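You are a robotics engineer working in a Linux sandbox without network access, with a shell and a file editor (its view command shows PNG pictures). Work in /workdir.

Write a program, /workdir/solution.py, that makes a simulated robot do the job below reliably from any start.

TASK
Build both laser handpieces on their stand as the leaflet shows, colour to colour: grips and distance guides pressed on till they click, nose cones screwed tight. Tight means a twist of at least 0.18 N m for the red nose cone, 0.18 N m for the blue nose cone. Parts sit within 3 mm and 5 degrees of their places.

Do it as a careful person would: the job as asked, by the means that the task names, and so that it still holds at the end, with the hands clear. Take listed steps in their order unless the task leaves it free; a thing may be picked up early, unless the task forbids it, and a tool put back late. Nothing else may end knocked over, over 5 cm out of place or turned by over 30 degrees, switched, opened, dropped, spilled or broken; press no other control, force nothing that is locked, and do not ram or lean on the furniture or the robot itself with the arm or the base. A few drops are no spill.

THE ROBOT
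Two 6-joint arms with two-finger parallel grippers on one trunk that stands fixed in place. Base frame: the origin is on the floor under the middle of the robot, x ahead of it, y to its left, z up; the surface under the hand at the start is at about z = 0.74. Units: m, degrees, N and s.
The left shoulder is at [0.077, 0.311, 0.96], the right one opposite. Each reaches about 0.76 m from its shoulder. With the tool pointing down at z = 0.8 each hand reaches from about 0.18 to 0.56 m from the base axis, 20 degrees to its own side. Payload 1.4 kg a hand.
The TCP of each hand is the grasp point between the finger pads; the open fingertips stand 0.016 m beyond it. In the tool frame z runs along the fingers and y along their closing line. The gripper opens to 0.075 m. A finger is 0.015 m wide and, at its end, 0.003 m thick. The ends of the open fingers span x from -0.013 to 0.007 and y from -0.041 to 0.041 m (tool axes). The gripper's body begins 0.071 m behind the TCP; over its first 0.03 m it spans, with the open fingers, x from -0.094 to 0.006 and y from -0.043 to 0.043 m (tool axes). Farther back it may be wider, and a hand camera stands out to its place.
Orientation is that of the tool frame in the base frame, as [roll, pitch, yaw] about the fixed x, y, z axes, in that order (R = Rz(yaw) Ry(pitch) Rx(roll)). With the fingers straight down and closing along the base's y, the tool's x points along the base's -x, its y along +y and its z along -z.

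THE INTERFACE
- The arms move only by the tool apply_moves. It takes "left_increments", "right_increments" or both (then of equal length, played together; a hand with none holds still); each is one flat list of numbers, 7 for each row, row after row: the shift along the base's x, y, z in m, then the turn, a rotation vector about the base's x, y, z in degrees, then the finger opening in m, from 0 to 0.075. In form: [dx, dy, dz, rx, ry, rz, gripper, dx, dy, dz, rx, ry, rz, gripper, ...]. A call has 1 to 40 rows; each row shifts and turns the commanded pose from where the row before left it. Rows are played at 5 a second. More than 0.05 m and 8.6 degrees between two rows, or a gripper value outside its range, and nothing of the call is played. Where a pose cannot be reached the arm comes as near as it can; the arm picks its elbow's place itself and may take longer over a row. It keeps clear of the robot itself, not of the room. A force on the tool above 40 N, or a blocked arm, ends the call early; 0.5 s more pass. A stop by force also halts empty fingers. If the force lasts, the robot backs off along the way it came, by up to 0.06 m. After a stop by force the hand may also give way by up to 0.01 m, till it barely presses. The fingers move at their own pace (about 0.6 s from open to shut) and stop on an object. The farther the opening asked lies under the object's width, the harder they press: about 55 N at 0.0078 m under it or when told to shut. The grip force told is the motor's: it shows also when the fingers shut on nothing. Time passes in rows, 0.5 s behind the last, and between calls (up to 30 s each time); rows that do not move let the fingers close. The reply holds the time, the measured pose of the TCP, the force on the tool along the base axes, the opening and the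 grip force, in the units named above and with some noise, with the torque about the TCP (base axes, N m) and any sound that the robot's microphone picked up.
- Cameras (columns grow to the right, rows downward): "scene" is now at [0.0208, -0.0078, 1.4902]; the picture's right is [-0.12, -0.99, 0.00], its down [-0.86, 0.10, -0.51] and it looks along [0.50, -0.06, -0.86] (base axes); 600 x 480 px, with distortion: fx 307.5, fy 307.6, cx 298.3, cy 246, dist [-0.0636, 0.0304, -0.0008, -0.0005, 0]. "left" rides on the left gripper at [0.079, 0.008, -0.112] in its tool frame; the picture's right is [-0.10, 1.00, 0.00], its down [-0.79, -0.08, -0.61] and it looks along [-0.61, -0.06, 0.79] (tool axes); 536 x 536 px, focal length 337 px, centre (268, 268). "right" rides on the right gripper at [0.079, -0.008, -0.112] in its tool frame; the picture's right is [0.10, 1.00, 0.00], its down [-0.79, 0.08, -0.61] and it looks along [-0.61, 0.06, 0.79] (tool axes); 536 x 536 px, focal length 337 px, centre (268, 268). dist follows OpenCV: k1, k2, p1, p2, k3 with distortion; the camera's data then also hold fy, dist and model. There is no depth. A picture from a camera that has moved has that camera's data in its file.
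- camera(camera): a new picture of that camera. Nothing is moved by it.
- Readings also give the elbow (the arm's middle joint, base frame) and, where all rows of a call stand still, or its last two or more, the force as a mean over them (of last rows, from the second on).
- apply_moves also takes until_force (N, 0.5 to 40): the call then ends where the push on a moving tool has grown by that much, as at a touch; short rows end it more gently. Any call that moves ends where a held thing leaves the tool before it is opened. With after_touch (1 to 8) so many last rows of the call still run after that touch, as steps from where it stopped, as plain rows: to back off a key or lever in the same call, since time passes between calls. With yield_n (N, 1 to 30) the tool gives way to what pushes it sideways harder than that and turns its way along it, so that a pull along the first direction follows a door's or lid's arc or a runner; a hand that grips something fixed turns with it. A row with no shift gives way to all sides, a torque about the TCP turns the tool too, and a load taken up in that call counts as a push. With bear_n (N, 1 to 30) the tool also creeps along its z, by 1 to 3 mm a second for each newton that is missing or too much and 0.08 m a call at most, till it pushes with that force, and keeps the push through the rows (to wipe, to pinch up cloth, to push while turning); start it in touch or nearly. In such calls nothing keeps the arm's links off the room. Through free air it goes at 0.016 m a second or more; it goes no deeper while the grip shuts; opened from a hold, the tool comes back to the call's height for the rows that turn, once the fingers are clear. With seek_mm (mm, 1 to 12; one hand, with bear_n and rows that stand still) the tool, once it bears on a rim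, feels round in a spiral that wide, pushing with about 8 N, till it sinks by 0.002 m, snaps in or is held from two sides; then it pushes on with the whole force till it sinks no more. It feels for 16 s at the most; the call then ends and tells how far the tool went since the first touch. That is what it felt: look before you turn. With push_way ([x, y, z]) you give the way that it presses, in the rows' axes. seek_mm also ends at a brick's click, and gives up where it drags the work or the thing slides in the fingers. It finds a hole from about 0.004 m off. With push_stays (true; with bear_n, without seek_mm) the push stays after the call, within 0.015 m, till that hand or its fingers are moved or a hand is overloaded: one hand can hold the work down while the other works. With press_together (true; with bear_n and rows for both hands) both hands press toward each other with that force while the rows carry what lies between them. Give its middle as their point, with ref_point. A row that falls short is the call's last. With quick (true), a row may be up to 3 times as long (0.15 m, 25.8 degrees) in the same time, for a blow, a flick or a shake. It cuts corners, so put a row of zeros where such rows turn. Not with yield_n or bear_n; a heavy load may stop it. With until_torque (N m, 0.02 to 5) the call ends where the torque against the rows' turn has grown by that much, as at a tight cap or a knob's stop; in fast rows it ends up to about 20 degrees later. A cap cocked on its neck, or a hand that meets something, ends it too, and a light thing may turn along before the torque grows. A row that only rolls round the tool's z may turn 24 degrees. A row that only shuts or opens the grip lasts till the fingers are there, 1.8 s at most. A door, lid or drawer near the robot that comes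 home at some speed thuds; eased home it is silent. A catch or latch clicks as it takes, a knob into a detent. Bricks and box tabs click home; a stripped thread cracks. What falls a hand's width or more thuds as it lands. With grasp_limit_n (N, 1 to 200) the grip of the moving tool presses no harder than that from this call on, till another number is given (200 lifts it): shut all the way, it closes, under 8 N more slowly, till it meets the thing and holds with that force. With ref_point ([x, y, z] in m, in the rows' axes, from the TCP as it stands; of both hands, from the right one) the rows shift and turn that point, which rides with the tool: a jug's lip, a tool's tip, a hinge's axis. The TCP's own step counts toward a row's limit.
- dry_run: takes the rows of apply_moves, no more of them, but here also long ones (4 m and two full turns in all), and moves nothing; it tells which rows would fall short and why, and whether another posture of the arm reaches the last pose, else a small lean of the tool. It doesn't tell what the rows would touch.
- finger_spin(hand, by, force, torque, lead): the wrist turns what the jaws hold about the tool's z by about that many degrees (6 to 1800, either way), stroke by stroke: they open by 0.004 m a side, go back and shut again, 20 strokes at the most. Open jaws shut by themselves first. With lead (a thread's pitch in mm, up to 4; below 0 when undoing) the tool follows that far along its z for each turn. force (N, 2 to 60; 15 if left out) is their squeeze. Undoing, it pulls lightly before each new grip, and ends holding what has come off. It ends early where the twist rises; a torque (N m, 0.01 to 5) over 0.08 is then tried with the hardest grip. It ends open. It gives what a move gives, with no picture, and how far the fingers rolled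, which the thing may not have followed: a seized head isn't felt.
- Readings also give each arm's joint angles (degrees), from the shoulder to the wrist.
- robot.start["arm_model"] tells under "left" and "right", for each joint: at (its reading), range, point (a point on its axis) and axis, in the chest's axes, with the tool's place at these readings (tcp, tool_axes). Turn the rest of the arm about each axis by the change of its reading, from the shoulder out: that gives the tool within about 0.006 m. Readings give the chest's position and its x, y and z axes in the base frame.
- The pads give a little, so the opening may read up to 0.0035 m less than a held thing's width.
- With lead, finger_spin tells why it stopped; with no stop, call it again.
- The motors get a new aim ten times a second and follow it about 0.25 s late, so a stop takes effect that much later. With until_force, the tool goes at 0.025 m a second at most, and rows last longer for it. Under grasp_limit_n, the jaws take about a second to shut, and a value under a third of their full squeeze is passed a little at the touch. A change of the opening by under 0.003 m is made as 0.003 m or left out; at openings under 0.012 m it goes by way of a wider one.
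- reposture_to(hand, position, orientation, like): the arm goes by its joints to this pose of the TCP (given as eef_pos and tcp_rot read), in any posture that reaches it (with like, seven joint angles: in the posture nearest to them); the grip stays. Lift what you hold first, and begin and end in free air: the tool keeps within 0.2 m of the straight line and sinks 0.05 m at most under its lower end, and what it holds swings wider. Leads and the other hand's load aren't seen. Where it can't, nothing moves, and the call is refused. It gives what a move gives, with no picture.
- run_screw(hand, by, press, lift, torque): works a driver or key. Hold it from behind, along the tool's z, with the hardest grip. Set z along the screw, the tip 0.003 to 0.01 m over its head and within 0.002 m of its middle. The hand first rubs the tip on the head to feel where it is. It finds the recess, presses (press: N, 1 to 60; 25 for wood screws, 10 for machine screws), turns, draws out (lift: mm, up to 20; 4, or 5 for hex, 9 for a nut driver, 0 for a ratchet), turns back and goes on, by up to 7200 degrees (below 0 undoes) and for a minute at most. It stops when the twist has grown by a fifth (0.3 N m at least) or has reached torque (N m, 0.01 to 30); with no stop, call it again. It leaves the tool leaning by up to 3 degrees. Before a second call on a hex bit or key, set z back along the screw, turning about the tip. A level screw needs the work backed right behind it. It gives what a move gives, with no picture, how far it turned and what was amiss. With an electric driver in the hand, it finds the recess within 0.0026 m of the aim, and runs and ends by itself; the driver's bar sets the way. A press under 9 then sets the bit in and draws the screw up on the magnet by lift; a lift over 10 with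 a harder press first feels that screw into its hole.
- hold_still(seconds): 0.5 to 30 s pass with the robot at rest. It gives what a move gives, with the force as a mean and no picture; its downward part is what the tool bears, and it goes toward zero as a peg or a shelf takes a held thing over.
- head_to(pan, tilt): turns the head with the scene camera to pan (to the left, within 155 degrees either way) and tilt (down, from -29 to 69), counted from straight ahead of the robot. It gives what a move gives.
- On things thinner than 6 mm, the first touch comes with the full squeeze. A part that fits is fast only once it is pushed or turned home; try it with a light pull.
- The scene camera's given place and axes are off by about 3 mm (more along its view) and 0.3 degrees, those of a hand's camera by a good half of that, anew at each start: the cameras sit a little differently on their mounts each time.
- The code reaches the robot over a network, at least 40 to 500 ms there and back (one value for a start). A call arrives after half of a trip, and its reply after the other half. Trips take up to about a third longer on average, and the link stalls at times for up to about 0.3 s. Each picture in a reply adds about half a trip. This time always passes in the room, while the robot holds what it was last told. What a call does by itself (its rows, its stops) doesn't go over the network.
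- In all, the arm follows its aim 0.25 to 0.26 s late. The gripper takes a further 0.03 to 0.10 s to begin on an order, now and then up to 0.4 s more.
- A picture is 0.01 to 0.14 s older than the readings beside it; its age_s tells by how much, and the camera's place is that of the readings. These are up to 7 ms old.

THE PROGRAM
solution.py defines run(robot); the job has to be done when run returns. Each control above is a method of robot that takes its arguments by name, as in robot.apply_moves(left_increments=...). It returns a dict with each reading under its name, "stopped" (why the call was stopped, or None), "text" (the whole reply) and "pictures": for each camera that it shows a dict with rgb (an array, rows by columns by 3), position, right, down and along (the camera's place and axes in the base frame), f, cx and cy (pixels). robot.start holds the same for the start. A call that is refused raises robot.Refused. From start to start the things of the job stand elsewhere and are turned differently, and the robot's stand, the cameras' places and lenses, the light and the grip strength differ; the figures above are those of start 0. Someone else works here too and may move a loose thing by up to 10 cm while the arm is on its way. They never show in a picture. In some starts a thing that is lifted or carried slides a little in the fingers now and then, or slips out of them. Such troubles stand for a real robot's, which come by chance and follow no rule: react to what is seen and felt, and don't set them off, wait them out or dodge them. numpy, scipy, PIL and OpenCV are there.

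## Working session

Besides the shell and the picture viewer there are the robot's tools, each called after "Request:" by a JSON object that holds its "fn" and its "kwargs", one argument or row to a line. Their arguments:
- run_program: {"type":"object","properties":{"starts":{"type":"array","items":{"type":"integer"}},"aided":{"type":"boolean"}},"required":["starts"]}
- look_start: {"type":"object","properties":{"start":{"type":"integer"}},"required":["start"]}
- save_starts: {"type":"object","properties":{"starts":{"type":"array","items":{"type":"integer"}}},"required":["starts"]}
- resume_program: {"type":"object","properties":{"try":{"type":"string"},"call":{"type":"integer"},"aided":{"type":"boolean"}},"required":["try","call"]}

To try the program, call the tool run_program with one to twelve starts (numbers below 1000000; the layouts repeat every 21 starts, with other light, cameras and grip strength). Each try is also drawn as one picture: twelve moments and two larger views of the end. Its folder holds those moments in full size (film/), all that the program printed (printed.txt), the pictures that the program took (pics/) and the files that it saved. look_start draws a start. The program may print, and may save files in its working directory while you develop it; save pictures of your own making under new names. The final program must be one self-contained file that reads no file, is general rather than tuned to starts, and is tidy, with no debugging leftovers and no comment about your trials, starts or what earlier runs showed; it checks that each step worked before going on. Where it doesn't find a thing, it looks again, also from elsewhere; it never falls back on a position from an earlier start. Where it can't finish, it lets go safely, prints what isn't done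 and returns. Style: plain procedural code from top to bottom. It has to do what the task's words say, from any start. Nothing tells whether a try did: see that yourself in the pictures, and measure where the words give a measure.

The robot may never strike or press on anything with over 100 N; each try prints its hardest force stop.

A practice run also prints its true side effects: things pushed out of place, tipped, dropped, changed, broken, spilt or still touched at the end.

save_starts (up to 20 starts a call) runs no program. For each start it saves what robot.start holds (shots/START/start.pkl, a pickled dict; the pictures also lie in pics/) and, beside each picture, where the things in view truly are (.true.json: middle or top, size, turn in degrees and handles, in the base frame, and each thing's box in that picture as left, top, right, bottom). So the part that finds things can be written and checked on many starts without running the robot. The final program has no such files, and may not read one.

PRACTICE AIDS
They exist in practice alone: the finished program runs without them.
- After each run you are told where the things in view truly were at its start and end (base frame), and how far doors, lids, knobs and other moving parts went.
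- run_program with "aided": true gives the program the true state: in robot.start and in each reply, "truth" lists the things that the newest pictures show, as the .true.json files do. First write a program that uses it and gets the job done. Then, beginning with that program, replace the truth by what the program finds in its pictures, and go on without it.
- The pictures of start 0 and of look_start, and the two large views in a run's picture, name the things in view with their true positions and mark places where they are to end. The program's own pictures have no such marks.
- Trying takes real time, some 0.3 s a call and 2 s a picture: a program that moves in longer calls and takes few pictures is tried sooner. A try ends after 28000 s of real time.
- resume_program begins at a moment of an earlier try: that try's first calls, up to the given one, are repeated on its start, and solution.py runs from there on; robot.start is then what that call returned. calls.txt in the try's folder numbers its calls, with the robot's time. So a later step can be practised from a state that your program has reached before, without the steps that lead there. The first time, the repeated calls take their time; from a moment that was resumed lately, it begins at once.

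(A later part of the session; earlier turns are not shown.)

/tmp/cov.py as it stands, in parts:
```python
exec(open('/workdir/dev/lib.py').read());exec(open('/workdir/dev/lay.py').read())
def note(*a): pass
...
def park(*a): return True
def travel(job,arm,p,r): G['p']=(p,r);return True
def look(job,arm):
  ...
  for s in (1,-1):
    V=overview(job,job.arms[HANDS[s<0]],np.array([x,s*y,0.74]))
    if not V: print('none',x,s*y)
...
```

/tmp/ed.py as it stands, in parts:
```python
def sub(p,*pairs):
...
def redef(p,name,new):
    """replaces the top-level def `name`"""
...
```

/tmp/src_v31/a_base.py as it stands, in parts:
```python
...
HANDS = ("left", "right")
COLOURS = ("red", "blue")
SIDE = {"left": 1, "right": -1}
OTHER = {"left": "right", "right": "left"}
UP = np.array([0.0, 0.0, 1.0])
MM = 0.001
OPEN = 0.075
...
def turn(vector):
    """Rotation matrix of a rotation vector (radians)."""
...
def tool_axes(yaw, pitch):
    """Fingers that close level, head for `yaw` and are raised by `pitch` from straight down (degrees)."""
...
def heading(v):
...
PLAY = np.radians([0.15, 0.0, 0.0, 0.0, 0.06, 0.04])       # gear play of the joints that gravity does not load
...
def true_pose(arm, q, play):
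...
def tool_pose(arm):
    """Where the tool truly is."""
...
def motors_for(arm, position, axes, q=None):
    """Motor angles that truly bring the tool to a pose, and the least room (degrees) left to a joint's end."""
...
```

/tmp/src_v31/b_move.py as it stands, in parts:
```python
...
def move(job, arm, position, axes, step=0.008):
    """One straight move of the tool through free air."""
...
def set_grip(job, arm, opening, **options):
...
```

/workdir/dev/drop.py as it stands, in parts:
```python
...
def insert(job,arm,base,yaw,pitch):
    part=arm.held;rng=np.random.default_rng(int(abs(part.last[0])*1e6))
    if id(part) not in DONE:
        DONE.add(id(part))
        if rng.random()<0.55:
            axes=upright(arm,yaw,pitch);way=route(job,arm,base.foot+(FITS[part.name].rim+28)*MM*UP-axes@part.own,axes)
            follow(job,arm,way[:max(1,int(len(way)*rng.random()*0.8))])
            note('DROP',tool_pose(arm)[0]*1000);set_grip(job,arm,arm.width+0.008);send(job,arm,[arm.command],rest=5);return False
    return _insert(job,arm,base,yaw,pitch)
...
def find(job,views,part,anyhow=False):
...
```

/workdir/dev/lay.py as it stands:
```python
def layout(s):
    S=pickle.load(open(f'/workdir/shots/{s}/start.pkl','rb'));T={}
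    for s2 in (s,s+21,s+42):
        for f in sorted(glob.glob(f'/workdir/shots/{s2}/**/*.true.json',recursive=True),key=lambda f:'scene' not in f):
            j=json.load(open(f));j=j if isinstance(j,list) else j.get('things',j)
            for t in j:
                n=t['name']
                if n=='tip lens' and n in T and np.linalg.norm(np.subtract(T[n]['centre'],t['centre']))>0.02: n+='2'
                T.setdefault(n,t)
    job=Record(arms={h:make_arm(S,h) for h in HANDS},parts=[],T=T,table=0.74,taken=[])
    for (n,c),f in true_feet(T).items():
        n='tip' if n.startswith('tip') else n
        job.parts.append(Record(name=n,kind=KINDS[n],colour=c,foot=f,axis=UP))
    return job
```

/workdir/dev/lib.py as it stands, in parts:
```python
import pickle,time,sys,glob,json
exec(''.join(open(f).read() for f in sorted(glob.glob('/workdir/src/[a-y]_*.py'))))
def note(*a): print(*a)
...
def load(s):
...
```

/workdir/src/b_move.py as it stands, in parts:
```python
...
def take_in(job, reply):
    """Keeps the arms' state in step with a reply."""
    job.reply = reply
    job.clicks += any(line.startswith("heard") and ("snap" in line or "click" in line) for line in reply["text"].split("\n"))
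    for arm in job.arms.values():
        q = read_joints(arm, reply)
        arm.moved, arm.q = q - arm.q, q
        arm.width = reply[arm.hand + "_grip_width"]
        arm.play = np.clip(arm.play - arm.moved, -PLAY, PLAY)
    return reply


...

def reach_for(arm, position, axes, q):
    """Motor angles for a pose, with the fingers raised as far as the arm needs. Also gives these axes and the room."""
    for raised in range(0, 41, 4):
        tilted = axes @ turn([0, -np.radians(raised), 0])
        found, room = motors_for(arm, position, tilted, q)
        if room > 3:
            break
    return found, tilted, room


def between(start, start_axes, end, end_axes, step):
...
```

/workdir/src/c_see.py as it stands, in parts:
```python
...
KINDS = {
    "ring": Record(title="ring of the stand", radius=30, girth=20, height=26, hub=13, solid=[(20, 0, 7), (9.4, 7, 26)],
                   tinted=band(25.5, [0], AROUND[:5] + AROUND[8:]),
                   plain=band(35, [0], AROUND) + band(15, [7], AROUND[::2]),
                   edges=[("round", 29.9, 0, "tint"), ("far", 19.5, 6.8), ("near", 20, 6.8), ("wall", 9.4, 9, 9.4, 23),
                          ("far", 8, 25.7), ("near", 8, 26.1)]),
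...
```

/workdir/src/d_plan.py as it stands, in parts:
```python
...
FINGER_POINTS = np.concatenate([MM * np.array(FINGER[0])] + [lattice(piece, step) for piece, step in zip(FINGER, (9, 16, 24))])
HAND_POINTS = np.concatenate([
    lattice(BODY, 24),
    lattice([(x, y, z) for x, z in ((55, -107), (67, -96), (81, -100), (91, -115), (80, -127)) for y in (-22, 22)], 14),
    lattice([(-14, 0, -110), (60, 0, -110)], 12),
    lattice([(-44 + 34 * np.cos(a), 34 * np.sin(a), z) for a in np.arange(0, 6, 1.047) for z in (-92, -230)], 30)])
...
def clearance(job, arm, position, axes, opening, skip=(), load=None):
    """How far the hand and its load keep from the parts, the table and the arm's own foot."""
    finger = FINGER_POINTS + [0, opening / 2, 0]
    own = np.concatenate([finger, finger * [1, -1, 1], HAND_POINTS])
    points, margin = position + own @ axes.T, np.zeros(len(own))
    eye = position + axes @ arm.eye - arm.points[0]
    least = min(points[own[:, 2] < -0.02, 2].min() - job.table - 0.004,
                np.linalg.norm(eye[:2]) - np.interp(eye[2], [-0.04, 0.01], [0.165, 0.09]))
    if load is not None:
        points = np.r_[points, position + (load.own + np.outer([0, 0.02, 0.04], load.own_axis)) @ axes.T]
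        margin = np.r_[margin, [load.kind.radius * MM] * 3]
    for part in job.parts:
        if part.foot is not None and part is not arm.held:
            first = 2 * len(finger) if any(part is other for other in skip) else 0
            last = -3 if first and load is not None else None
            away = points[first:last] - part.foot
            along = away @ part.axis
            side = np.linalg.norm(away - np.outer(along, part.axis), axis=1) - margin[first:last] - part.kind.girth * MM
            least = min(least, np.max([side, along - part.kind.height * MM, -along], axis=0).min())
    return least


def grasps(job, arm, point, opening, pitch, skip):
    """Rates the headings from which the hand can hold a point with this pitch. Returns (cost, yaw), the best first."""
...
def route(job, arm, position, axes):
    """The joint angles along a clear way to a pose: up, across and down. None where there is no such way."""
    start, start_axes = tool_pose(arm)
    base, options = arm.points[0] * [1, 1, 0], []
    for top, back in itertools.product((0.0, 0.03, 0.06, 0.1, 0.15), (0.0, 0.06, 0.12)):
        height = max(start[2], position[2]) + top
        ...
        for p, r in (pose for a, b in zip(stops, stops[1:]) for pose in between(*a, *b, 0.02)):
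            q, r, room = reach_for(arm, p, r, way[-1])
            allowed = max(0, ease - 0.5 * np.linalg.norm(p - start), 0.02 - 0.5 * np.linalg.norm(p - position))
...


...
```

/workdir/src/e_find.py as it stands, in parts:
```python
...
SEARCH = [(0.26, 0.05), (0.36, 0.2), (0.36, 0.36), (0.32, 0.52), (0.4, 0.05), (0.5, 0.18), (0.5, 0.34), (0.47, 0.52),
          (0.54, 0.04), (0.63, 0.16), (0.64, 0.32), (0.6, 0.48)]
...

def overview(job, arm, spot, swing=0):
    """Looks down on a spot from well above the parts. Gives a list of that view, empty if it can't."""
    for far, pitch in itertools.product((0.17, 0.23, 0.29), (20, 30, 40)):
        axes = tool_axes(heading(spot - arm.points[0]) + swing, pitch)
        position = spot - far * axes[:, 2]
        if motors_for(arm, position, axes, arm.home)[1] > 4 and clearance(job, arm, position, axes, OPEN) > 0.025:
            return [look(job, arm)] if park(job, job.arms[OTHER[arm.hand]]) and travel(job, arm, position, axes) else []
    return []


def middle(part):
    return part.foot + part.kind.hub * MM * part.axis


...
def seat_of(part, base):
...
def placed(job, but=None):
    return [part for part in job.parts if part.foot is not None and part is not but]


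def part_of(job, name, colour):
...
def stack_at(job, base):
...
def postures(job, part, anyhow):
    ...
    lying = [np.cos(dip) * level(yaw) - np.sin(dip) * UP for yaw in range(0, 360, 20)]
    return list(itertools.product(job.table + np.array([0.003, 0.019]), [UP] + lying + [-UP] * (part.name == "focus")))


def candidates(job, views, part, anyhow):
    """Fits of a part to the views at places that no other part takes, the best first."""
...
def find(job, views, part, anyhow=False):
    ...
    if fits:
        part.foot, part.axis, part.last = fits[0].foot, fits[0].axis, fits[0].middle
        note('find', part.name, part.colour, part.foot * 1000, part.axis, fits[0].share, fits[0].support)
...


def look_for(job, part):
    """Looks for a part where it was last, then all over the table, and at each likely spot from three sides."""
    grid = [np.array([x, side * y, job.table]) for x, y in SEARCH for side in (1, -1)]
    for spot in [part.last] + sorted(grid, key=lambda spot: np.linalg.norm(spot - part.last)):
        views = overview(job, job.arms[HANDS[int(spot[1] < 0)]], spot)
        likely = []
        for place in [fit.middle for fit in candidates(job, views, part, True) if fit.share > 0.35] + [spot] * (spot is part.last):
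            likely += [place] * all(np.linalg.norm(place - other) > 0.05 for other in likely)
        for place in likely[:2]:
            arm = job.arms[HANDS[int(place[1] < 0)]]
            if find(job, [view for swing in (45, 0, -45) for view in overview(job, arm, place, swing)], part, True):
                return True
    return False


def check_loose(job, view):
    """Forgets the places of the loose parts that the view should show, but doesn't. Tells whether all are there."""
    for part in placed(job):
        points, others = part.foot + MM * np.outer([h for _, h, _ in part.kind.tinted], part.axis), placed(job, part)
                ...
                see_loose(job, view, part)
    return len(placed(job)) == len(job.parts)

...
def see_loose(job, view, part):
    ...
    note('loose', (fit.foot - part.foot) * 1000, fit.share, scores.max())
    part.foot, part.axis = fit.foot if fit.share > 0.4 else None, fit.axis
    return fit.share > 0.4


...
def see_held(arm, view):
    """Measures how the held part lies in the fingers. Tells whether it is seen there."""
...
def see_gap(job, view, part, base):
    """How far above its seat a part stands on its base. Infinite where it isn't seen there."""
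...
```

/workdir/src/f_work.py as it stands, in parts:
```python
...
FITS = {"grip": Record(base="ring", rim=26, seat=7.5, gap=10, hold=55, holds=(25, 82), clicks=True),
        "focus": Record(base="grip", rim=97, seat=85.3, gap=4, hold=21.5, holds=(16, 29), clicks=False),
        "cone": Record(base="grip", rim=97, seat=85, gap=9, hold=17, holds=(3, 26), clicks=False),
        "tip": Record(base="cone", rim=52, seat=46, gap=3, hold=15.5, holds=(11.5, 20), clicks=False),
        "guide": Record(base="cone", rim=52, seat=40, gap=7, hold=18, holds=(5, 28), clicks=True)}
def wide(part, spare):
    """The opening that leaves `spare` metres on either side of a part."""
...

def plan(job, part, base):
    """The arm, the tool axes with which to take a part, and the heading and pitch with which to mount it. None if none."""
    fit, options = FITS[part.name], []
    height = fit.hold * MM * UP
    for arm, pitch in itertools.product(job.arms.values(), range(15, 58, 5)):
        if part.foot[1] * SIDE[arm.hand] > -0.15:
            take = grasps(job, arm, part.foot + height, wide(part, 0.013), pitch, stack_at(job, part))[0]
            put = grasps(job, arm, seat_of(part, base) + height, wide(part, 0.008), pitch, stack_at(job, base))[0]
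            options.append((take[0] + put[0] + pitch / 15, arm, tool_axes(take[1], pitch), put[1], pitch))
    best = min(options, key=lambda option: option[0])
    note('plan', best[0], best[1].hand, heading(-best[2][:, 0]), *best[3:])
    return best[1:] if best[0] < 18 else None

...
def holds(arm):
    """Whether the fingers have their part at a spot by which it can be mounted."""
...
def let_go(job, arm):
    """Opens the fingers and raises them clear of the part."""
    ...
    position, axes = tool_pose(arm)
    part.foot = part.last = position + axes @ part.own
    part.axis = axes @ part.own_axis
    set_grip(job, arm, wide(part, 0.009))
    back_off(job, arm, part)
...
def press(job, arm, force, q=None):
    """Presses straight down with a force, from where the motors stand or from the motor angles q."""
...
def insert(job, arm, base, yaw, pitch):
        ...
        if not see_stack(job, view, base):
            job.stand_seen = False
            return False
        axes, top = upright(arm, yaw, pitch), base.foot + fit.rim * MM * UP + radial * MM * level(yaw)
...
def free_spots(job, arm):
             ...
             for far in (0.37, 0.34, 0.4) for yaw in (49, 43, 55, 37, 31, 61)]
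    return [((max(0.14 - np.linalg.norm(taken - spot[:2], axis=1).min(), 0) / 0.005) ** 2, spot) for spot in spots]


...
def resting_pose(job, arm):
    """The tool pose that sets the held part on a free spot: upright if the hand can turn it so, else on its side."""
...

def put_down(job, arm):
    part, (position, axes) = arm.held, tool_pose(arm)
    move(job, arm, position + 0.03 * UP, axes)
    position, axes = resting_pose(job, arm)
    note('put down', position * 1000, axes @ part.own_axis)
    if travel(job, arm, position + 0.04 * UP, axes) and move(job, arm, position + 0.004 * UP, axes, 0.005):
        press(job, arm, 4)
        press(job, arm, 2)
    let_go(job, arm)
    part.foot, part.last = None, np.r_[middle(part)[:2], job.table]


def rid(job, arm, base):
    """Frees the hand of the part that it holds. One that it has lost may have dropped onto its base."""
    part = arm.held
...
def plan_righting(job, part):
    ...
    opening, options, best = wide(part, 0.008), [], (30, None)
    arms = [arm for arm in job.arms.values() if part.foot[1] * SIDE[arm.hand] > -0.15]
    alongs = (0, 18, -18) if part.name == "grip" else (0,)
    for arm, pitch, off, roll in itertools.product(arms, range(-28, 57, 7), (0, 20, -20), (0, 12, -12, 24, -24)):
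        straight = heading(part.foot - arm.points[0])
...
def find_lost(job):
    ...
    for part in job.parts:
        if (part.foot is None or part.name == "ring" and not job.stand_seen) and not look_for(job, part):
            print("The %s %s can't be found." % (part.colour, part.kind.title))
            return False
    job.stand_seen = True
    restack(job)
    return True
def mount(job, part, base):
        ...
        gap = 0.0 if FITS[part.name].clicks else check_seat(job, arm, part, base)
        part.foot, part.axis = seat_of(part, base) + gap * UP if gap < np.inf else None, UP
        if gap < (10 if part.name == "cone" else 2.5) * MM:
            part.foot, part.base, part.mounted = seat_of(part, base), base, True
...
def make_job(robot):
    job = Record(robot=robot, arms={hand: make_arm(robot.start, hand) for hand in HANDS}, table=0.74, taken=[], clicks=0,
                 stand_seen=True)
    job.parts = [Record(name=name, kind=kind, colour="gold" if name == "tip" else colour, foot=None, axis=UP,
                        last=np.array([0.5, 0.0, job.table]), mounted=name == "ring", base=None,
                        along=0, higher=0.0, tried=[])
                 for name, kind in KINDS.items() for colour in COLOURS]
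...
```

```bash
cd /workdir && cat > /tmp/dry2.py <<'E'
exec(open('/workdir/dev/lib.py').read())
out,arms=pickle.load(open('/workdir/runs/034_start0/dry.pkl','rb'))
PT=[];bad=[]
for h,spot,yaw,pitch,q,t in out:
    a=arms[h];p,r=true_pose(a,q,0)[:2]
    finger=FINGER_POINTS+[0,0.03,0];own=np.concatenate([finger,finger*[1,-1,1],HAND_POINTS])
    PT.append((p+own@r.T)*[1,SIDE[h],1]);bad.append('meet' in t)
PT=np.array(PT);bad=np.array(bad)
G=PT[~bad].reshape(-1,3)
zs=np.arange(0.72,1.12,0.02);ys=np.arange(-0.15,0.55,0.05)
print('    ',ys)
for z in zs:
    print('%.2f'%z,' '.join('%5.3f'%(G[(np.abs(G[:,2]-z-0.01)<0.01)&(np.abs(G[:,1]-y)<0.025),0].min(initial=9)) for y in ys))
for Z in (0.84,0.86,0.88,0.9,0.92,0.94,0.96):
  for X in (0.13,0.14,0.15,0.16,0.17,0.18):
    pr=((PT[...,0]<X)&(PT[...,2]<Z)).any(1);print(Z,X,'missed',(bad&~pr).sum(),'false',(pr&~bad).sum(),end=' | ')
  print()
E
python3 /tmp/dry2.py
```

```text
     [-0.15 -0.1  -0.05  0.    0.05  0.1   0.15  0.2   0.25  0.3   0.35  0.4   0.45  0.5 ]
0.72 9.000 0.322 0.279 0.268 9.000 0.280 0.300 0.296 0.260 0.313 0.210 0.212 0.368 9.000
0.74 0.239 0.220 0.185 0.187 0.179 0.195 0.166 0.176 0.178 0.185 0.183 0.157 0.146 0.207
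0.76 0.220 0.190 0.185 0.183 0.180 0.183 0.167 0.177 0.180 0.170 0.159 0.164 0.142 0.169
0.78 0.219 0.182 0.181 0.174 0.183 0.176 0.169 0.180 0.181 0.175 0.163 0.168 0.146 0.160
0.80 0.192 0.182 0.170 0.170 0.171 0.180 0.171 0.178 0.185 0.183 0.170 0.176 0.148 0.148
0.82 0.178 0.170 0.173 0.168 0.164 0.181 0.169 0.177 0.165 0.189 0.178 0.174 0.163 0.147
0.84 0.173 0.170 0.164 0.153 0.162 0.163 0.175 0.173 0.162 0.164 0.154 0.152 0.145 0.150
0.86 0.150 0.134 0.143 0.145 0.113 0.117 0.175 0.134 0.152 0.163 0.146 0.133 0.140 0.183
0.88 0.140 0.130 0.150 0.141 0.109 0.105 0.079 0.121 0.119 0.157 0.139 0.125 0.120 0.163
0.90 0.125 0.125 0.131 0.128 0.111 0.116 0.082 0.102 0.142 0.146 0.136 0.110 0.106 0.183
0.92 0.104 0.116 0.122 0.096 0.095 0.113 0.104 0.135 0.140 0.143 0.138 0.119 0.114 0.173
0.94 0.094 0.104 0.124 0.090 0.093 0.116 0.124 0.129 0.122 0.128 0.148 0.134 0.176 0.157
0.96 0.100 0.113 0.136 0.127 0.125 0.100 0.086 0.122 0.112 0.122 0.139 0.143 0.188 0.188
0.98 0.102 0.111 0.120 0.133 0.135 0.096 0.078 0.102 0.120 0.133 0.123 0.138 0.175 0.237
1.00 0.108 0.120 0.136 0.153 0.138 0.132 0.085 0.110 0.151 0.132 0.130 0.136 0.157 0.219
1.02 0.123 0.139 0.148 0.139 0.138 0.127 0.124 0.166 0.164 0.142 0.133 0.148 0.162 0.221
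1.04 0.146 0.153 0.146 0.135 0.134 0.114 0.115 0.166 0.187 0.154 0.145 0.179 0.158 0.246
1.06 0.164 0.140 0.143 0.131 0.144 0.108 0.121 0.163 0.171 0.204 0.198 0.186 0.209 0.200
1.08 0.153 0.137 0.131 0.119 0.152 0.119 0.163 0.174 0.156 0.194 0.222 0.216 0.217 0.258
1.10 0.148 0.129 0.142 0.148 0.147 0.131 0.157 0.157 0.183 0.199 0.205 0.218 0.222 0.266
1.12 0.154 0.172 0.164 0.178 0.151 0.165 0.179 0.189 0.258 0.256 0.329 0.251 9.000 9.000
0.84 0.13 missed 116 false 0 | 0.84 0.14 missed 97 false 0 | 0.84 0.15 missed 70 false 2 | 0.84 0.16 missed 52 false 4 | 0.84 0.17 missed 31 false 13 | 0.84 0.18 missed 29 false 32 | 
0.86 0.13 missed 104 false 0 | 0.86 0.14 missed 85 false 0 | 0.86 0.15 missed 55 false 3 | 0.86 0.16 missed 27 false 8 | 0.86 0.17 missed 5 false 26 | 0.86 0.18 missed 5 false 55 | 
0.88 0.13 missed 95 false 1 | 0.88 0.14 missed 76 false 9 | 0.88 0.15 missed 50 false 20 | 0.88 0.16 missed 18 false 28 | 0.88 0.17 missed 4 false 53 | 0.88 0.18 missed 3 false 96 | 
0.9 0.13 missed 90 false 12 | 0.9 0.14 missed 71 false 22 | 0.9 0.15 missed 44 false 36 | 0.9 0.16 missed 11 false 59 | 0.9 0.17 missed 3 false 89 | 0.9 0.18 missed 3 false 126 | 
0.92 0.13 missed 85 false 18 | 0.92 0.14 missed 64 false 31 | 0.92 0.15 missed 34 false 50 | 0.92 0.16 missed 10 false 75 | 0.92 0.17 missed 3 false 109 | 0.92 0.18 missed 3 false 156 | 
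0.94 0.13 missed 80 false 25 | 0.94 0.14 missed 56 false 40 | 0.94 0.15 missed 26 false 63 | 0.94 0.16 missed 9 false 92 | 0.94 0.17 missed 3 false 122 | 0.94 0.18 missed 2 false 172 | 
0.96 0.13 missed 72 false 33 | 0.96 0.14 missed 49 false 50 | 0.96 0.15 missed 21 false 76 | 0.96 0.16 missed 6 false 102 | 0.96 0.17 missed 1 false 137 | 0.96 0.18 missed 0 false 191 | 
```

```bash
cd /workdir && for s in 128 130 131 133; do echo == $s; grep -A4 "^put down" runs/033_start$s/printed.txt | cut -c1-150 | head -40; done; sed -n 1,200p runs/033_start130/calls.txt | sed -n '44,62p' | cut -c1-200
```

```text
== 128
put down [301.05  23.23 808.29] [-0.01  0.01  1.  ]
route 0.03
  press4 e [-151.49 -213.53  -22.85] t [-0.6  0. ] F [-3.1 -0.7  3.9] w 33.5
  press2 e [-151.4  -213.54  -22.59] t [-0.6  0. ] F [-2.  -0.3  1.5] w 33.5
route 0.13
== 130
put down [300.78  23.39 807.03] [-0.01  0.01  1.  ]
route 0.05
  press4 e [ 222.5   241.96 -223.32] t [-8.5  0.1] F [ 0.2 -0.2  4.5] w 33.4
  press2 e [ 222.92  241.96 -223.  ] t [-8.6  0.1] F [0.4 0.  1.7] w 33.4
route 0.06
--
put down [286.09  23.21 797.41] [0.04 0.07 1.  ]
route 0.06
  press4 e [ 174.95 -220.99 -265.31] t [7.4 0.2] F [-0.8 -0.6  2.2] w 0.0
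  press2 e [ 172.43 -221.01 -267.15] t [7.9 0.2] F [ 1.  -0.8  1.8] w 0.0
route 0.04
--
put down [257.84 -18.59 772.03] [-0.57 -0.82  0.09]
route 0.06
   #109 right hand out of reach, approached as far as the arm can: row 1 (row 1: the arm would meet the robot's body; short by 0.01 m and 1.0 degrees)
route 0.06
route 0.11
--
put down [287.83 -24.76 796.47] [ 0.05 -0.07  1.  ]
route 0.09
  press4 e [ 187.71  221.61 -256.02] t [5.6 0.2] F [-0.5 -0.7  4.2] w 33.8
  press2 e [ 188.15  221.64 -255.72] t [5.5 0.2] F [-2.1 -0.2  2.5] w 33.8
route 0.04
--
put down [301.43  22.44 804.86] [-0.    0.01  1.  ]
route 0.03
  press4 e [-138.27 -197.39  -10.92] t [-0.8  0.1] F [-0.3  0.5  5.9] w 33.9
  press2 e [-137.94 -197.43  -10.55] t [-0.9  0.1] F [-0.7  0.3  2.3] w 33.9
route 0.13
--
put down [311.32 -10.95 772.57] [0.66 0.75 0.01]
route 0.02
  press4 e [-200.4   133.45 -139.27] t [57.2  0. ] F [1.4 0.5 0.5] w 31.0
  press2 e [-198.45  133.22 -139.54] t [57.2  0.1] F [1.6 0.5 0.1] w 31.0
route 0.05
--
put down [286.76  24.   763.76] [0.15 0.22 0.96]
route 0.05
  press4 e [-162.88  191.07 -155.7 ] t [15.2 -0.2] F [1.4 0.3 2.2] w 31.0
  press2 e [-163.83  190.45 -155.68] t [15.2 -0.2] F [-0.2  1.1  1.7] w 31.0
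== 131
put down [283.89 -20.31 803.03] [ 0.04 -0.07  1.  ]
route 0.03
  press4 e [ 184.51  221.95 -256.96] t [ 5.7 -0.4] F [-0.3  0.6  3.9] w 34.0
  press2 e [ 184.84  221.95 -256.66] t [ 5.6 -0.4] F [-1.2  0.   4.5] w 34.0
route 0.04
--
put down [347.13 -32.46 763.95] [0.01 0.01 1.  ]
route 0.06
  press4 e [-239.92  -61.31 -122.12] t [ 1.4 -0.1] F [-0.1 -0.4  2.6] w 20.1
  press2 e [-239.71  -61.3  -121.93] t [ 1.1 -0.1] F [0.2 0.1 2.3] w 20.1
route 0.03
--
put down [261.71  12.24 774.73] [-0.57  0.82  0.01]
route 0.03
  press4 e [  19.67 -278.48 -105.05] t [-57.3  -0.4] F [ 0.2 -0.2 -0.6] w 37.6
  press2 e [  18.78 -278.58 -105.54] t [-57.3  -0.6] F [-0.9  0.4  0.5] w 37.6
route 0.09
--
put down [350.35 -29.34 770.04] [0.23 0.21 0.95]
route 0.05
   #501 stops so far: 1
   #502 stops so far: 1
   #503 stops so far: 1
--
put down [226.46  -0.86 764.83] [-0.07  0.13  0.99]
route 0.07
   #749 stops so far: 1
   #750 stops so far: 1
   #751 stops so far: 1
== 133
put down [259.04  14.83 773.17] [-0.57  0.81  0.1 ]
route 0.06
  press4 e [-127.3  -234.97  -28.92] t [-56.9  -0.1] F [-0.8  0.2  4.5] w 33.9
  press2 e [-126.71 -235.68  -28.57] t [-56.9  -0.1] F [0.  0.7 2.7] w 33.9
   #110 left hand out of reach, approached as far as the arm can: row 7 (row 7: the arm would meet the robot's body; short by 0.003 m and 0.0 degrees)
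--
put down [288.38  24.15 800.61] [0.07 0.07 0.99]
route 0.09
  press4 e [-139.39  227.98  -43.41] t [ 6.9 -1. ] F [-1.   0.4  4.9] w 33.6
  press2 e [-138.97  227.99  -42.96] t [ 6.8 -1. ] F [-0.3 -1.1  1.7] w 33.6
route 0.04
44 72.8 s apply_moves
45 74.8 s apply_moves
46 76.2 s apply_moves
47 77.9 s apply_moves
48 82.2 s apply_moves
49 84.6 s apply_moves
50 86.4 s apply_moves
51 87.7 s apply_moves
52 89.1 s apply_moves
53 91.9 s apply_moves
54 97.5 s apply_moves
55 102.9 s apply_moves
56 103.2 s camera
57 109.2 s apply_moves
58 109.5 s camera
59 112.6 s apply_moves
60 112.9 s camera
61 115.8 s apply_moves
62 116.1 s camera
```

```bash
cd /workdir && sed -n '/DROP/,/^put down/p' runs/033_start130/printed.txt | head -14 | cut -c1-150; grep -m3 -n "^plan" runs/033_start130/printed.txt; cat > /tmp/pd.py <<'E'
exec(open('/workdir/dev/lib.py').read())
n,job=pickle.load(open('/workdir/runs/033_start130/ck_before_gripred.pkl','rb'))
for p in job.parts: p.kind=KINDS[p.name]
for h,a in job.arms.items():
  pos=np.array([300.78,23.39,807.03])*MM
  for pitch in (15,20,25,30,35,40,45,50,55):
    axes=tool_axes(heading(pos-a.points[0]),pitch)
    print(h,pitch,[(np.degrees(motors_for(a,pos+l*UP,axes,a.home)[0]).round(),round(motors_for(a,pos+l*UP,axes,a.home)[1],1)) for l in (0.004,0.04)])
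E
python3 /tmp/pd.py
```

```text
DROP [546.48 146.61 854.81]
put down [300.78  23.39 807.03] [-0.01  0.01  1.  ]
DROP [559.39 297.95 839.67]
put down [301.43  22.44 804.86] [-0.    0.01  1.  ]
DROP [479.01 297.41 829.67]
lost it
stack grip [-3. -3.  0.] 0.00 0.00
gap [0. 0. 0.] 0.00 ([0.472, 0.29], -117.0, 0, [0.744, 0.796])
route 0.07
route 0.10
route 0.11
route 0.11
find cone red [471.88 288.87 746.03] [0. 0. 1.] 0.76 348.48
   true True [([0.472, 0.29, 0.77], -117.0, 0)]
15:plan 1.75 left -10.22 -27.76 25
99:plan 1.75 left -54.65 -27.76 25
132:plan 1.33 left -0.11 -39.70 20
left 15 [(array([ 50.,  27., 112.,  25.,  91.,  -3.]), np.float64(18.5)), (array([ 50.,  23., 108.,  33.,  91.,  -3.]), np.float64(19.9))]
left 20 [(array([ 50.,  23., 118.,  18.,  91.,  -3.]), np.float64(16.1)), (array([ 50.,  19., 114.,  26.,  91.,  -3.]), np.float64(17.5))]
left 25 [(array([ 50.,  20., 124.,  10.,  91.,  -3.]), np.float64(13.8)), (array([ 50.,  15., 120.,  18.,  91.,  -3.]), np.float64(15.1))]
left 30 [(array([ 50.,  17., 129.,   2.,  91.,  -3.]), np.float64(11.5)), (array([ 50.,  12., 126.,  11.,  91.,  -3.]), np.float64(12.8))]
left 35 [(array([ 50.,  15., 135.,  -7.,  91.,  -3.]), np.float64(9.3)), (array([ 50.,   9., 132.,   3.,  91.,  -3.]), np.float64(10.6))]
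left 40 [(array([ 50.,  14., 140., -16.,  91.,  -3.]), np.float64(7.2)), (array([ 50.,   7., 137.,  -6.,  91.,  -3.]), np.float64(8.4))]
left 45 [(array([ 50.,  14., 145., -25.,  91.,  -3.]), np.float64(5.2)), (array([ 50.,   6., 142., -14.,  91.,  -3.]), np.float64(6.3))]
left 50 [(array([ 50.,  14., 150., -35.,  92.,  -3.]), np.float64(3.3)), (array([ 50.,   5., 147., -24.,  91.,  -3.]), np.float64(4.3))]
left 55 [(array([ 51.,  16., 154., -46.,  92.,  -3.]), np.float64(1.6)), (array([ 50.,   6., 152., -34.,  92.,  -3.]), np.float64(2.4))]
right 15 [(array([ 54.,  34., 100.,  31.,  91.,   1.]), np.float64(23.2)), (array([54., 30., 96., 38., 91.,  1.]), np.float64(24.6))]
right 20 [(array([ 54.,  30., 107.,  23.,  91.,   1.]), np.float64(20.6)), (array([ 54.,  26., 103.,  30.,  91.,   1.]), np.float64(21.9))]
right 25 [(array([ 54.,  27., 113.,  15.,  91.,   1.]), np.float64(18.0)), (array([ 54.,  23., 110.,  22.,  91.,   1.]), np.float64(19.3))]
right 30 [(array([ 54.,  24., 119.,   6.,  91.,   1.]), np.float64(15.6)), (array([ 54.,  19., 116.,  14.,  91.,   1.]), np.float64(16.8))]
right 35 [(array([ 54.,  22., 125.,  -2.,  91.,   1.]), np.float64(13.3)), (array([ 54.,  17., 122.,   6.,  91.,   1.]), np.float64(14.5))]
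right 40 [(array([ 54.,  20., 130., -11.,  91.,   1.]), np.float64(11.1)), (array([ 54.,  14., 128.,  -3.,  91.,   1.]), np.float64(12.2))]
right 45 [(array([ 54.,  20., 136., -21.,  91.,   1.]), np.float64(9.0)), (array([ 54.,  13., 133., -12.,  91.,   1.]), np.float64(10.0))]
right 50 [(array([ 54.,  20., 140., -31.,  91.,   1.]), np.float64(7.1)), (array([ 54.,  12., 138., -21.,  91.,   1.]), np.float64(7.9))]
right 55 [(array([ 54.,  21., 145., -41.,  91.,   1.]), np.float64(5.3)), (array([ 54.,  12., 143., -31.,  91.,   1.]), np.float64(6.0))]
```

```bash
cd /workdir && cp -r src /tmp/src_v33 && cat > /tmp/e1.py <<'E'
exec(open('/tmp/ed.py').read())
B,D,E_,F,A,C=['/workdir/src/'+n for n in('b_move.py','d_plan.py','e_find.py','f_work.py','a_base.py','c_see.py')]
redef(B,'reach_for','''
def reach_for(arm, position, axes, q):
    """Motor angles for a pose, with the fingers raised or lowered as far as the arm needs. Also these axes and the room."""
    for raised in [*range(0, 41, 4), *range(-4, -21, -4)]:
        tilted = axes @ turn([0, -np.radians(raised), 0])
        found, room = motors_for(arm, position, tilted, q)
        if room > 3:
            break
    return found, tilted, room
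''')
sub(B,('''        arm.moved, arm.q = q - arm.q, q
        arm.width = reply[arm.hand + "_grip_width"]
        arm.play = np.clip(arm.play - arm.moved, -PLAY, PLAY)
''','''        arm.play = np.clip(arm.play - (q - arm.q), -PLAY, PLAY)
        arm.q, arm.width = q, reply[arm.hand + "_grip_width"]
'''))
sub(D,('"""How far the hand and its load keep from the parts, the table and the arm\'s own foot."""','"""How far the hand and its load keep from the parts, the table, the arm\'s own foot and the robot\'s stand."""'),
('''                np.linalg.norm(eye[:2]) - np.interp(eye[2], [-0.04, 0.01], [0.165, 0.09]))''',
'''                np.linalg.norm(eye[:2]) - np.interp(eye[2], [-0.04, 0.01], [0.165, 0.09]),
                4 * np.maximum(points[:, 0] - 0.172, points[:, 2] - 0.86).min())'''),
('if part.foot is not None and part is not arm.held:','if part is not arm.held:'))
redef(E_,'overview','''
def overview(job, arm, spot, swing=0):
    """Looks down on a spot from well above the parts. Gives a list of that view, empty if it can't."""
    for pitches, far in itertools.product(((20, 30, 40), (5, -10)), (0.17, 0.23, 0.29)):
        for pitch in pitches:
            axes = tool_axes(heading(spot - arm.points[0]) + swing, pitch)
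            position = spot - far * axes[:, 2]
            if motors_for(arm, position, axes, arm.home)[1] > 4 and clearance(job, arm, position, axes, OPEN) > 0.025:
                there = park(job, job.arms[OTHER[arm.hand]]) and travel(job, arm, position, axes)
                return [look(job, arm)] if there else []
    return []
''')
sub(E_,('if part.foot is not None and part is not but]','if part.found and part is not but]'),
('[-UP] * (part.name == "focus")','[-UP] * (part.name in ("focus", "cone", "grip"))'),
('part.foot, part.axis, part.last = fits[0].foot, fits[0].axis, fits[0].middle','part.foot, part.axis, part.found = fits[0].foot, fits[0].axis, True'),
('''    part.foot, part.axis = fit.foot if fit.share > 0.4 else None, fit.axis
    return fit.share > 0.4
''','''    part.found = fit.share > 0.4
    if part.found:
        part.foot, part.axis = fit.foot, fit.axis
    return part.found
'''),
('return len(placed(job)) == len(job.parts)','return all(part.found for part in job.parts)'),
('"""Forgets the places of the loose parts that the view should show, but doesn\'t. Tells whether all are there."""','"""Marks the loose parts as lost that the view should show, but doesn\'t. Tells whether all are there."""'))
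redef(E_,'look_for','''
def look_for(job, part):
    """Looks for a part where it was last, then all over the table, and at each likely spot from several sides."""
    last = np.r_[middle(part)[:2], job.table + 0.01]
    grid = [np.array([x, side * y, job.table]) for x, y in SEARCH for side in (1, -1)]
    for spot in [last] + sorted(grid, key=lambda spot: np.linalg.norm(spot - last)):
        views, likely = overview(job, arms_for(job, spot)[0], spot), []
        for place in [fit.middle for fit in candidates(job, views, part, True) if fit.share > 0.35] + [spot] * (spot is last):
            likely += [place] * all(np.linalg.norm(place - other) > 0.05 for other in likely)
        for place in likely[:2]:
            views = []
            for arm in arms_for(job, place):
                if len(views) < 3:
                    views += [view for swing in (45, 0, -45) for view in overview(job, arm, place, swing)]
            if find(job, views, part, True):
                return True
    return False
''')
sub(E_,('''def middle(part):''','''def arms_for(job, spot):
    """The arms that may work at a spot, the nearer one first."""
    return [job.arms[hand] for hand in HANDS[::1 if spot[1] >= 0 else -1] if spot[1] * SIDE[hand] > -0.15]


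def middle(part):'''))
sub(F,('''    part.foot = part.last = position + axes @ part.own
    part.axis = axes @ part.own_axis
''','''    part.foot, part.axis = position + axes @ part.own, axes @ part.own_axis
'''),
('''            job.stand_seen = False
''','''            for colour in COLOURS:
                part_of(job, "ring", colour).found = False
'''),
('''    return [((max(0.14 - np.linalg.norm(taken - spot[:2], axis=1).min(), 0) / 0.005) ** 2, spot) for spot in spots]''',
'''    return [((max(0.14 - np.linalg.norm(taken - spot[:2], axis=1).min(), 0) / 0.005) ** 2, spot) for spot in spots
            if spot[0] > 0.28]'''),
('''    arms = [arm for arm in job.arms.values() if part.foot[1] * SIDE[arm.hand] > -0.15]
''',''),
('itertools.product(arms, range(-28, 57, 7)','itertools.product(arms_for(job, part.foot), range(-28, 57, 7)'),
('''        if (part.foot is None or part.name == "ring" and not job.stand_seen) and not look_for(job, part):''','''        if not (part.found or look_for(job, part)):'''),
('''    job.stand_seen = True
''',''),
('''        part.foot, part.axis = seat_of(part, base) + gap * UP if gap < np.inf else None, UP
''','''        place_on(part, base, gap)
'''),
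('''clicks=0,
                 stand_seen=True)''','''clicks=0)'''),
('''colour, foot=None, axis=UP,
                        last=np.array([0.5, 0.0, job.table]), mounted=name == "ring", base=None,
                        along=0, higher=0.0, tried=[])''','''colour, found=False,
                        foot=np.array([0.5, 0.0, job.table]), axis=UP, mounted=name == "ring", base=None,
                        along=0, higher=0.0, tried=[])'''))
redef(F,'put_down','''
def put_down(job, arm):
    """Sets the held part on a free spot of the table. If it slips out on the way, it counts as lying under the hand."""
    part, (position, axes) = arm.held, tool_pose(arm)
    move(job, arm, position + 0.03 * UP, axes)
    see_held(arm, look(job, arm))
    position, axes = resting_pose(job, arm)
    note('put down', position * 1000, axes @ part.own_axis)
    if travel(job, arm, position + 0.04 * UP, axes) and move(job, arm, position + 0.004 * UP, axes, 0.005):
        press(job, arm, 4)
        press(job, arm, 2)
    let_go(job, arm)
    part.found = False
''')
redef(F,'rid','''
def place_on(part, base, gap):
    """Notes that a part stands so far above its seat, or that it is lost."""
    part.found = gap < np.inf
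    if part.found:
        part.foot, part.axis = seat_of(part, base) + gap * UP, UP


def rid(job, arm, base):
    """Frees the hand of the part that it holds. One that it has lost may have dropped onto its base."""
    part = arm.held
    set_grip(job, arm, 0.0)
    if arm.width > 0.008:
        put_down(job, arm)
        return
    note('lost it')
    position, axes = tool_pose(arm)
    arm.held, part.found, part.foot, part.axis = None, False, np.r_[position[:2], job.table], UP
    move(job, arm, position + 0.04 * UP, axes)
    set_grip(job, arm, OPEN)
    place_on(part, base, see_gap(job, look(job, arm), part, base))
''')
redef(F,'plan','''
def plan(job, part, base):
    """The arm, the tool axes with which to take a part, and the heading and pitch with which to mount it. None if none."""
    height, options = FITS[part.name].hold * MM * UP, []
    for arm, pitch in itertools.product(arms_for(job, part.foot), range(15, 58, 5)):
        take = grasps(job, arm, part.foot + height, wide(part, 0.013), pitch, stack_at(job, part))[0]
        put = grasps(job, arm, seat_of(part, base) + height, wide(part, 0.008), pitch, stack_at(job, base))[0]
        options.append((take[0] + put[0] + pitch / 15, arm, tool_axes(take[1], pitch), put[1], pitch))
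    best = min(options, key=lambda option: option[0])
    note('plan', best[0], best[1].hand, heading(-best[2][:, 0]), *best[3:])
    return best[1:] if best[0] < 18 else None
''')
sub('/workdir/dev/drop.py',('part.last[0]','part.foot[0]'))
sub('/workdir/dev/lay.py',('foot=f,axis=UP)','foot=f,axis=UP,found=True)'))
E
python3 /tmp/e1.py && grep -n "last\b\|foot is\|stand_seen" src/*.py; cat /tmp/lie.py /tmp/cov.py; (python3 /tmp/rt.py 1 > /tmp/rt1.txt & python3 /tmp/rt.py 2 >/tmp/rt2.txt; wait; cat /tmp/rt1.txt; tail -1 /tmp/rt2.txt; grep "NO" /tmp/rt2.txt)
```

```text
src/d_plan.py:35:            last = -3 if first and load is not None else None
src/d_plan.py:36:            away = points[first:last] - part.foot
src/d_plan.py:38:            side = np.linalg.norm(away - np.outer(along, part.axis), axis=1) - margin[first:last] - part.kind.girth * MM
src/e_find.py:121:    """Looks for a part where it was last, then all over the table, and at each likely spot from several sides."""
src/e_find.py:122:    last = np.r_[middle(part)[:2], job.table + 0.01]
src/e_find.py:124:    for spot in [last] + sorted(grid, key=lambda spot: np.linalg.norm(spot - last)):
src/e_find.py:126:        for place in [fit.middle for fit in candidates(job, views, part, True) if fit.share > 0.35] + [spot] * (spot is last):
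exec(open('/workdir/dev/lib.py').read())
ims=[]
for s in (112,113,114,115):
    L=pickle.load(open(f'/workdir/runs/029_start{s}/log.pkl','rb'));_,T=pickle.load(open(f'/workdir/runs/029_start{s}/scene.pkl','rb'))
    V=[v for v in L['pics'] if v.tag=='near']
    for t in T:
        if t['tilt']>30 and t['centre'][2]>0.7:
            c=np.array(t['centre']);views=[prepare(v) for v in V if np.linalg.norm(np.cross(v.tool_axes[:,2],c*[1,1,0]+[0,0,.74]-v.tool))<0.015]
            name=next(k for k in KINDS if k in t['name']);colour='gold' if name=='tip' else t['name'].split()[0]
            part=Record(name=name,kind=KINDS[name],colour=colour,foot=None,mounted=False);job=Record(table=0.74,parts=[])
            if not views: print(s,t['name'],'no views');continue
            t0=time.time();F=[f for f in candidates(job,views,part,True) if np.linalg.norm(f.middle-c)<0.05]
            print(s,t['name'],t['tilt'],t['yaw'],len(views),'%.0fs'%(time.time()-t0),[(((f.foot+f.axis*part.kind.height*MM/2-c)*1000).round().tolist(),round(heading(f.axis)),round(np.degrees(np.arccos(f.axis[2]))),round(float(f.share),2),round(float(f.score),2),int(f.support)) for f in F[:1]+[f for f in F if f.axis@F[0].axis<0.7][:1]])
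            for v in views[1:2]:
                f=F[0] if F else Record(foot=c,axis=UP)
                ims.append(overlay(v,part.kind.edges,colour,f.foot,f.axis,size=100,k=3,mid=part.kind.height*MM/2))
sheet(ims,c=5)
exec(open('/workdir/dev/lib.py').read());exec(open('/workdir/dev/lay.py').read())
def note(*a): pass
job=layout(int(sys.argv[1]))
for p in job.parts: p.mounted=p.name=='ring'
for n in ('grip','cone'):
    for c,p in zip(('red','blue'),[p for p in job.parts if p.name==n]): p.colour=c;p.foot=seat_of(p,part_of(job,FITS[n].base,c))
G={}
def park(*a): return True
def travel(job,arm,p,r): G['p']=(p,r);return True
def look(job,arm):
    p,r=G['p'];v=Record(rgb=np.zeros((536,536,3),np.uint8),f=337,centre=np.array([268,268.]),grip=0.075,tool=p,tool_axes=r,eye=p+r@arm.eye,axes=r@arm.eye_axes);v.hidden=hand_mask(v);return v
xs=np.arange(0.72,0.17,-0.03);ys=np.arange(0.63,-0.64,-0.02);P=np.array([[x,y,0.755] for x in xs for y in ys]);N=np.zeros(len(P),int)
for x,y in SEARCH:
  for s in (1,-1):
    V=overview(job,job.arms[HANDS[s<0]],np.array([x,s*y,0.74]))
    if not V: print('none',x,s*y)
    for v in V:
        ok=in_sight(v,project(v,P[:,None]+box((20,20),(20,20),(0,1)))).all(1)&(np.linalg.norm(P-v.eye,axis=1)<0.42)&~covered(v.eye,P,[p for p in job.parts if p.name in('grip','cone')])
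        N+=ok
for x,row in zip(xs,N.reshape(len(xs),-1)): print('%.2f '%x+''.join(str(min(n,9)) if n else '.' for n in row))
9 grip [0.48 0.08] 3s l roll-12 pitch-20 -> [ 0.32 -0.  ] tilt 13 | UP
10 focus [ 0.49 -0.11] 3s r roll0 pitch42 -> [ 0.31 -0.02] tilt 90 | l roll0 pitch-21 -> [0.32 0.  ] tilt 10 | UP
2 cone [0.46 0.12] 3s l roll0 pitch0 -> [0.31 0.01] tilt 90 | r roll0 pitch-28 -> [0.29 0.03] tilt 19 | UP
9 tip [ 0.51 -0.07] 9s r roll24 pitch6 -> [ 0.31 -0.01] tilt 90 | l roll0 pitch-28 -> [0.32 0.  ] tilt 5 | UP
8 guide [ 0.52 -0.28] 2s r roll0 pitch0 -> [ 0.31 -0.01] tilt 90 | l roll0 pitch-28 -> [ 0.29 -0.02] tilt 4 | UP
10 grip [0.54 0.16] 2s l roll0 pitch49 -> [0.3  0.07] tilt 79 | r roll0 pitch-28 -> [ 0.32 -0.  ] tilt 4 | UP
16 focus [ 0.46 -0.25] 2s r roll0 pitch49 -> [ 0.28 -0.05] tilt 101 | l roll0 pitch-20 -> [0.32 0.  ] tilt 10 | UP
17 cone [0.54 0.08] 4s l roll0 pitch27 -> [0.31 0.01] tilt 90 | r roll12 pitch-27 -> [ 0.32 -0.  ] tilt 19 | UP
18 tip [ 0.55 -0.03] 7s r roll24 pitch12 -> [ 0.31 -0.01] tilt 90 | r roll0 pitch-14 -> [0.29 0.02] tilt 17 | UP
4 guide [ 0.46 -0.15] 2s r roll0 pitch0 -> [ 0.31 -0.01] tilt 90 | l roll0 pitch-28 -> [ 0.29 -0.02] tilt 4 | UP
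14 grip [0.48 0.18] 1s l roll12 pitch-20 -> [ 0.32 -0.  ] tilt 9 | UP
13 focus [ 0.49 -0.12] 4s r roll0 pitch0 -> [ 0.31 -0.01] tilt 90 | l roll0 pitch-28 -> [0.32 0.  ] tilt 4 | UP
13 cone [0.44 0.19] 2s l roll0 pitch-28 -> [0.32 0.  ] tilt 20 | UP
5 tip [0.48 0.1 ] 2s r roll12 pitch-27 -> [ 0.34 -0.04] tilt 5 | UP
5 guide [ 0.45 -0.07] 2s r roll0 pitch-20 -> [ 0.35 -0.03] tilt 10 | UP
7 grip [0.56 0.18] 4s l roll0 pitch14 -> [ 0.33 -0.01] tilt 90 | r roll0 pitch-21 -> [0.29 0.03] tilt 9 | UP
2 focus [ 0.48 -0.14] 1s r roll0 pitch35 -> [ 0.28 -0.04] tilt 26 | UP
7 cone [0.39 0.07] 1s l roll0 pitch-28 -> [ 0.29 -0.03] tilt 20 | UP
0 tip [ 0.51 -0.16] 4s r roll0 pitch21 -> [ 0.31 -0.01] tilt 91 | r roll0 pitch-7 -> [ 0.32 -0.  ] tilt 24 | UP
4 guide [ 0.48 -0.09] 2s r roll12 pitch-6 -> [0.29 0.02] tilt 24 | UP
20 grip [0.48 0.13] 1s l roll0 pitch-21 -> [ 0.29 -0.03] tilt 9 | UP
14 focus [ 0.48 -0.08] 2s r roll0 pitch49 -> [ 0.3  -0.07] tilt 105 | l roll0 pitch-28 -> [0.32 0.  ] tilt 4 | UP
19 cone [0.55 0.26] 1s l roll0 pitch-28 -> [0.32 0.  ] tilt 19 | UP
3 tip [ 0.48 -0.08] 2s r roll0 pitch49 -> [ 0.29 -0.04] tilt 17 | UP
12 guide [ 0.6  -0.29] 2s r roll12 pitch0 -> [ 0.31 -0.01] tilt 90 | l roll0 pitch-28 -> [0.32 0.  ] tilt 4 | UP
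10 grip [0.58 0.17] 2s l roll0 pitch56 -> [0.28 0.04] tilt 10 | UP
6 focus [ 0.44 -0.04] 2s r roll-23 pitch-25 -> [ 0.31 -0.01] tilt 5 | UP
18 cone [0.54 0.25] 1s l roll0 pitch21 -> [0.29 0.03] tilt 89 | r roll0 pitch-28 -> [0.29 0.02] tilt 19 | UP
17 tip [ 0.51 -0.26] 2s r roll-12 pitch0 -> [ 0.31 -0.01] tilt 90 | r roll0 pitch-14 -> [ 0.32 -0.  ] tilt 17 | UP
12 guide [ 0.47 -0.32] 2s r roll12 pitch0 -> [ 0.31 -0.01] tilt 90 | l roll0 pitch-28 -> [0.32 0.  ] tilt 4 | UP
5 grip [0.62 0.3 ] 2s l roll0 pitch21 -> [ 0.32 -0.07] tilt 91 | r roll0 pitch-28 -> [ 0.35 -0.03] tilt 4 | UP
20 focus [ 0.52 -0.06] 4s r roll0 pitch14 -> [ 0.31 -0.01] tilt 90 | r roll0 pitch-14 -> [0.29 0.02] tilt 17 | UP
7 cone [0.46 0.27] 2s l roll0 pitch-21 -> [ 0.29 -0.03] tilt 25 | UP
1 tip [ 0.57 -0.13] 7s r roll0 pitch35 -> [ 0.31 -0.02] tilt 91 | l roll0 pitch-28 -> [0.32 0.  ] tilt 5 | UP
12 guide [ 0.52 -0.38] 2s r roll0 pitch-28 -> [ 0.32 -0.  ] tilt 4 | UP
16 grip [0.58 0.01] 2s l roll0 pitch56 -> [0.28 0.04] tilt 7 | UP
7 focus [ 0.52 -0.09] 2s r roll0 pitch49 -> [ 0.31 -0.07] tilt 101 | l roll0 pitch-28 -> [ 0.29 -0.02] tilt 4 | UP
8 cone [0.58 0.12] 4s l roll0 pitch21 -> [0.31 0.01] tilt 91 | r roll12 pitch-20 -> [0.32 0.  ] tilt 24 | UP
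9 tip [ 0.45 -0.18] 2s r roll12 pitch-6 -> [ 0.32 -0.  ] tilt 29 | UP
13 guide [ 0.48 -0.17] 2s r roll0 pitch7 -> [ 0.31 -0.01] tilt 91 | l roll0 pitch-28 -> [0.32 0.  ] tilt 4 | UP
Counter({('UP', 3): 23, ('UP', 2): 17})
Counter({('UP', 3): 21, ('UP', 2): 19})
```

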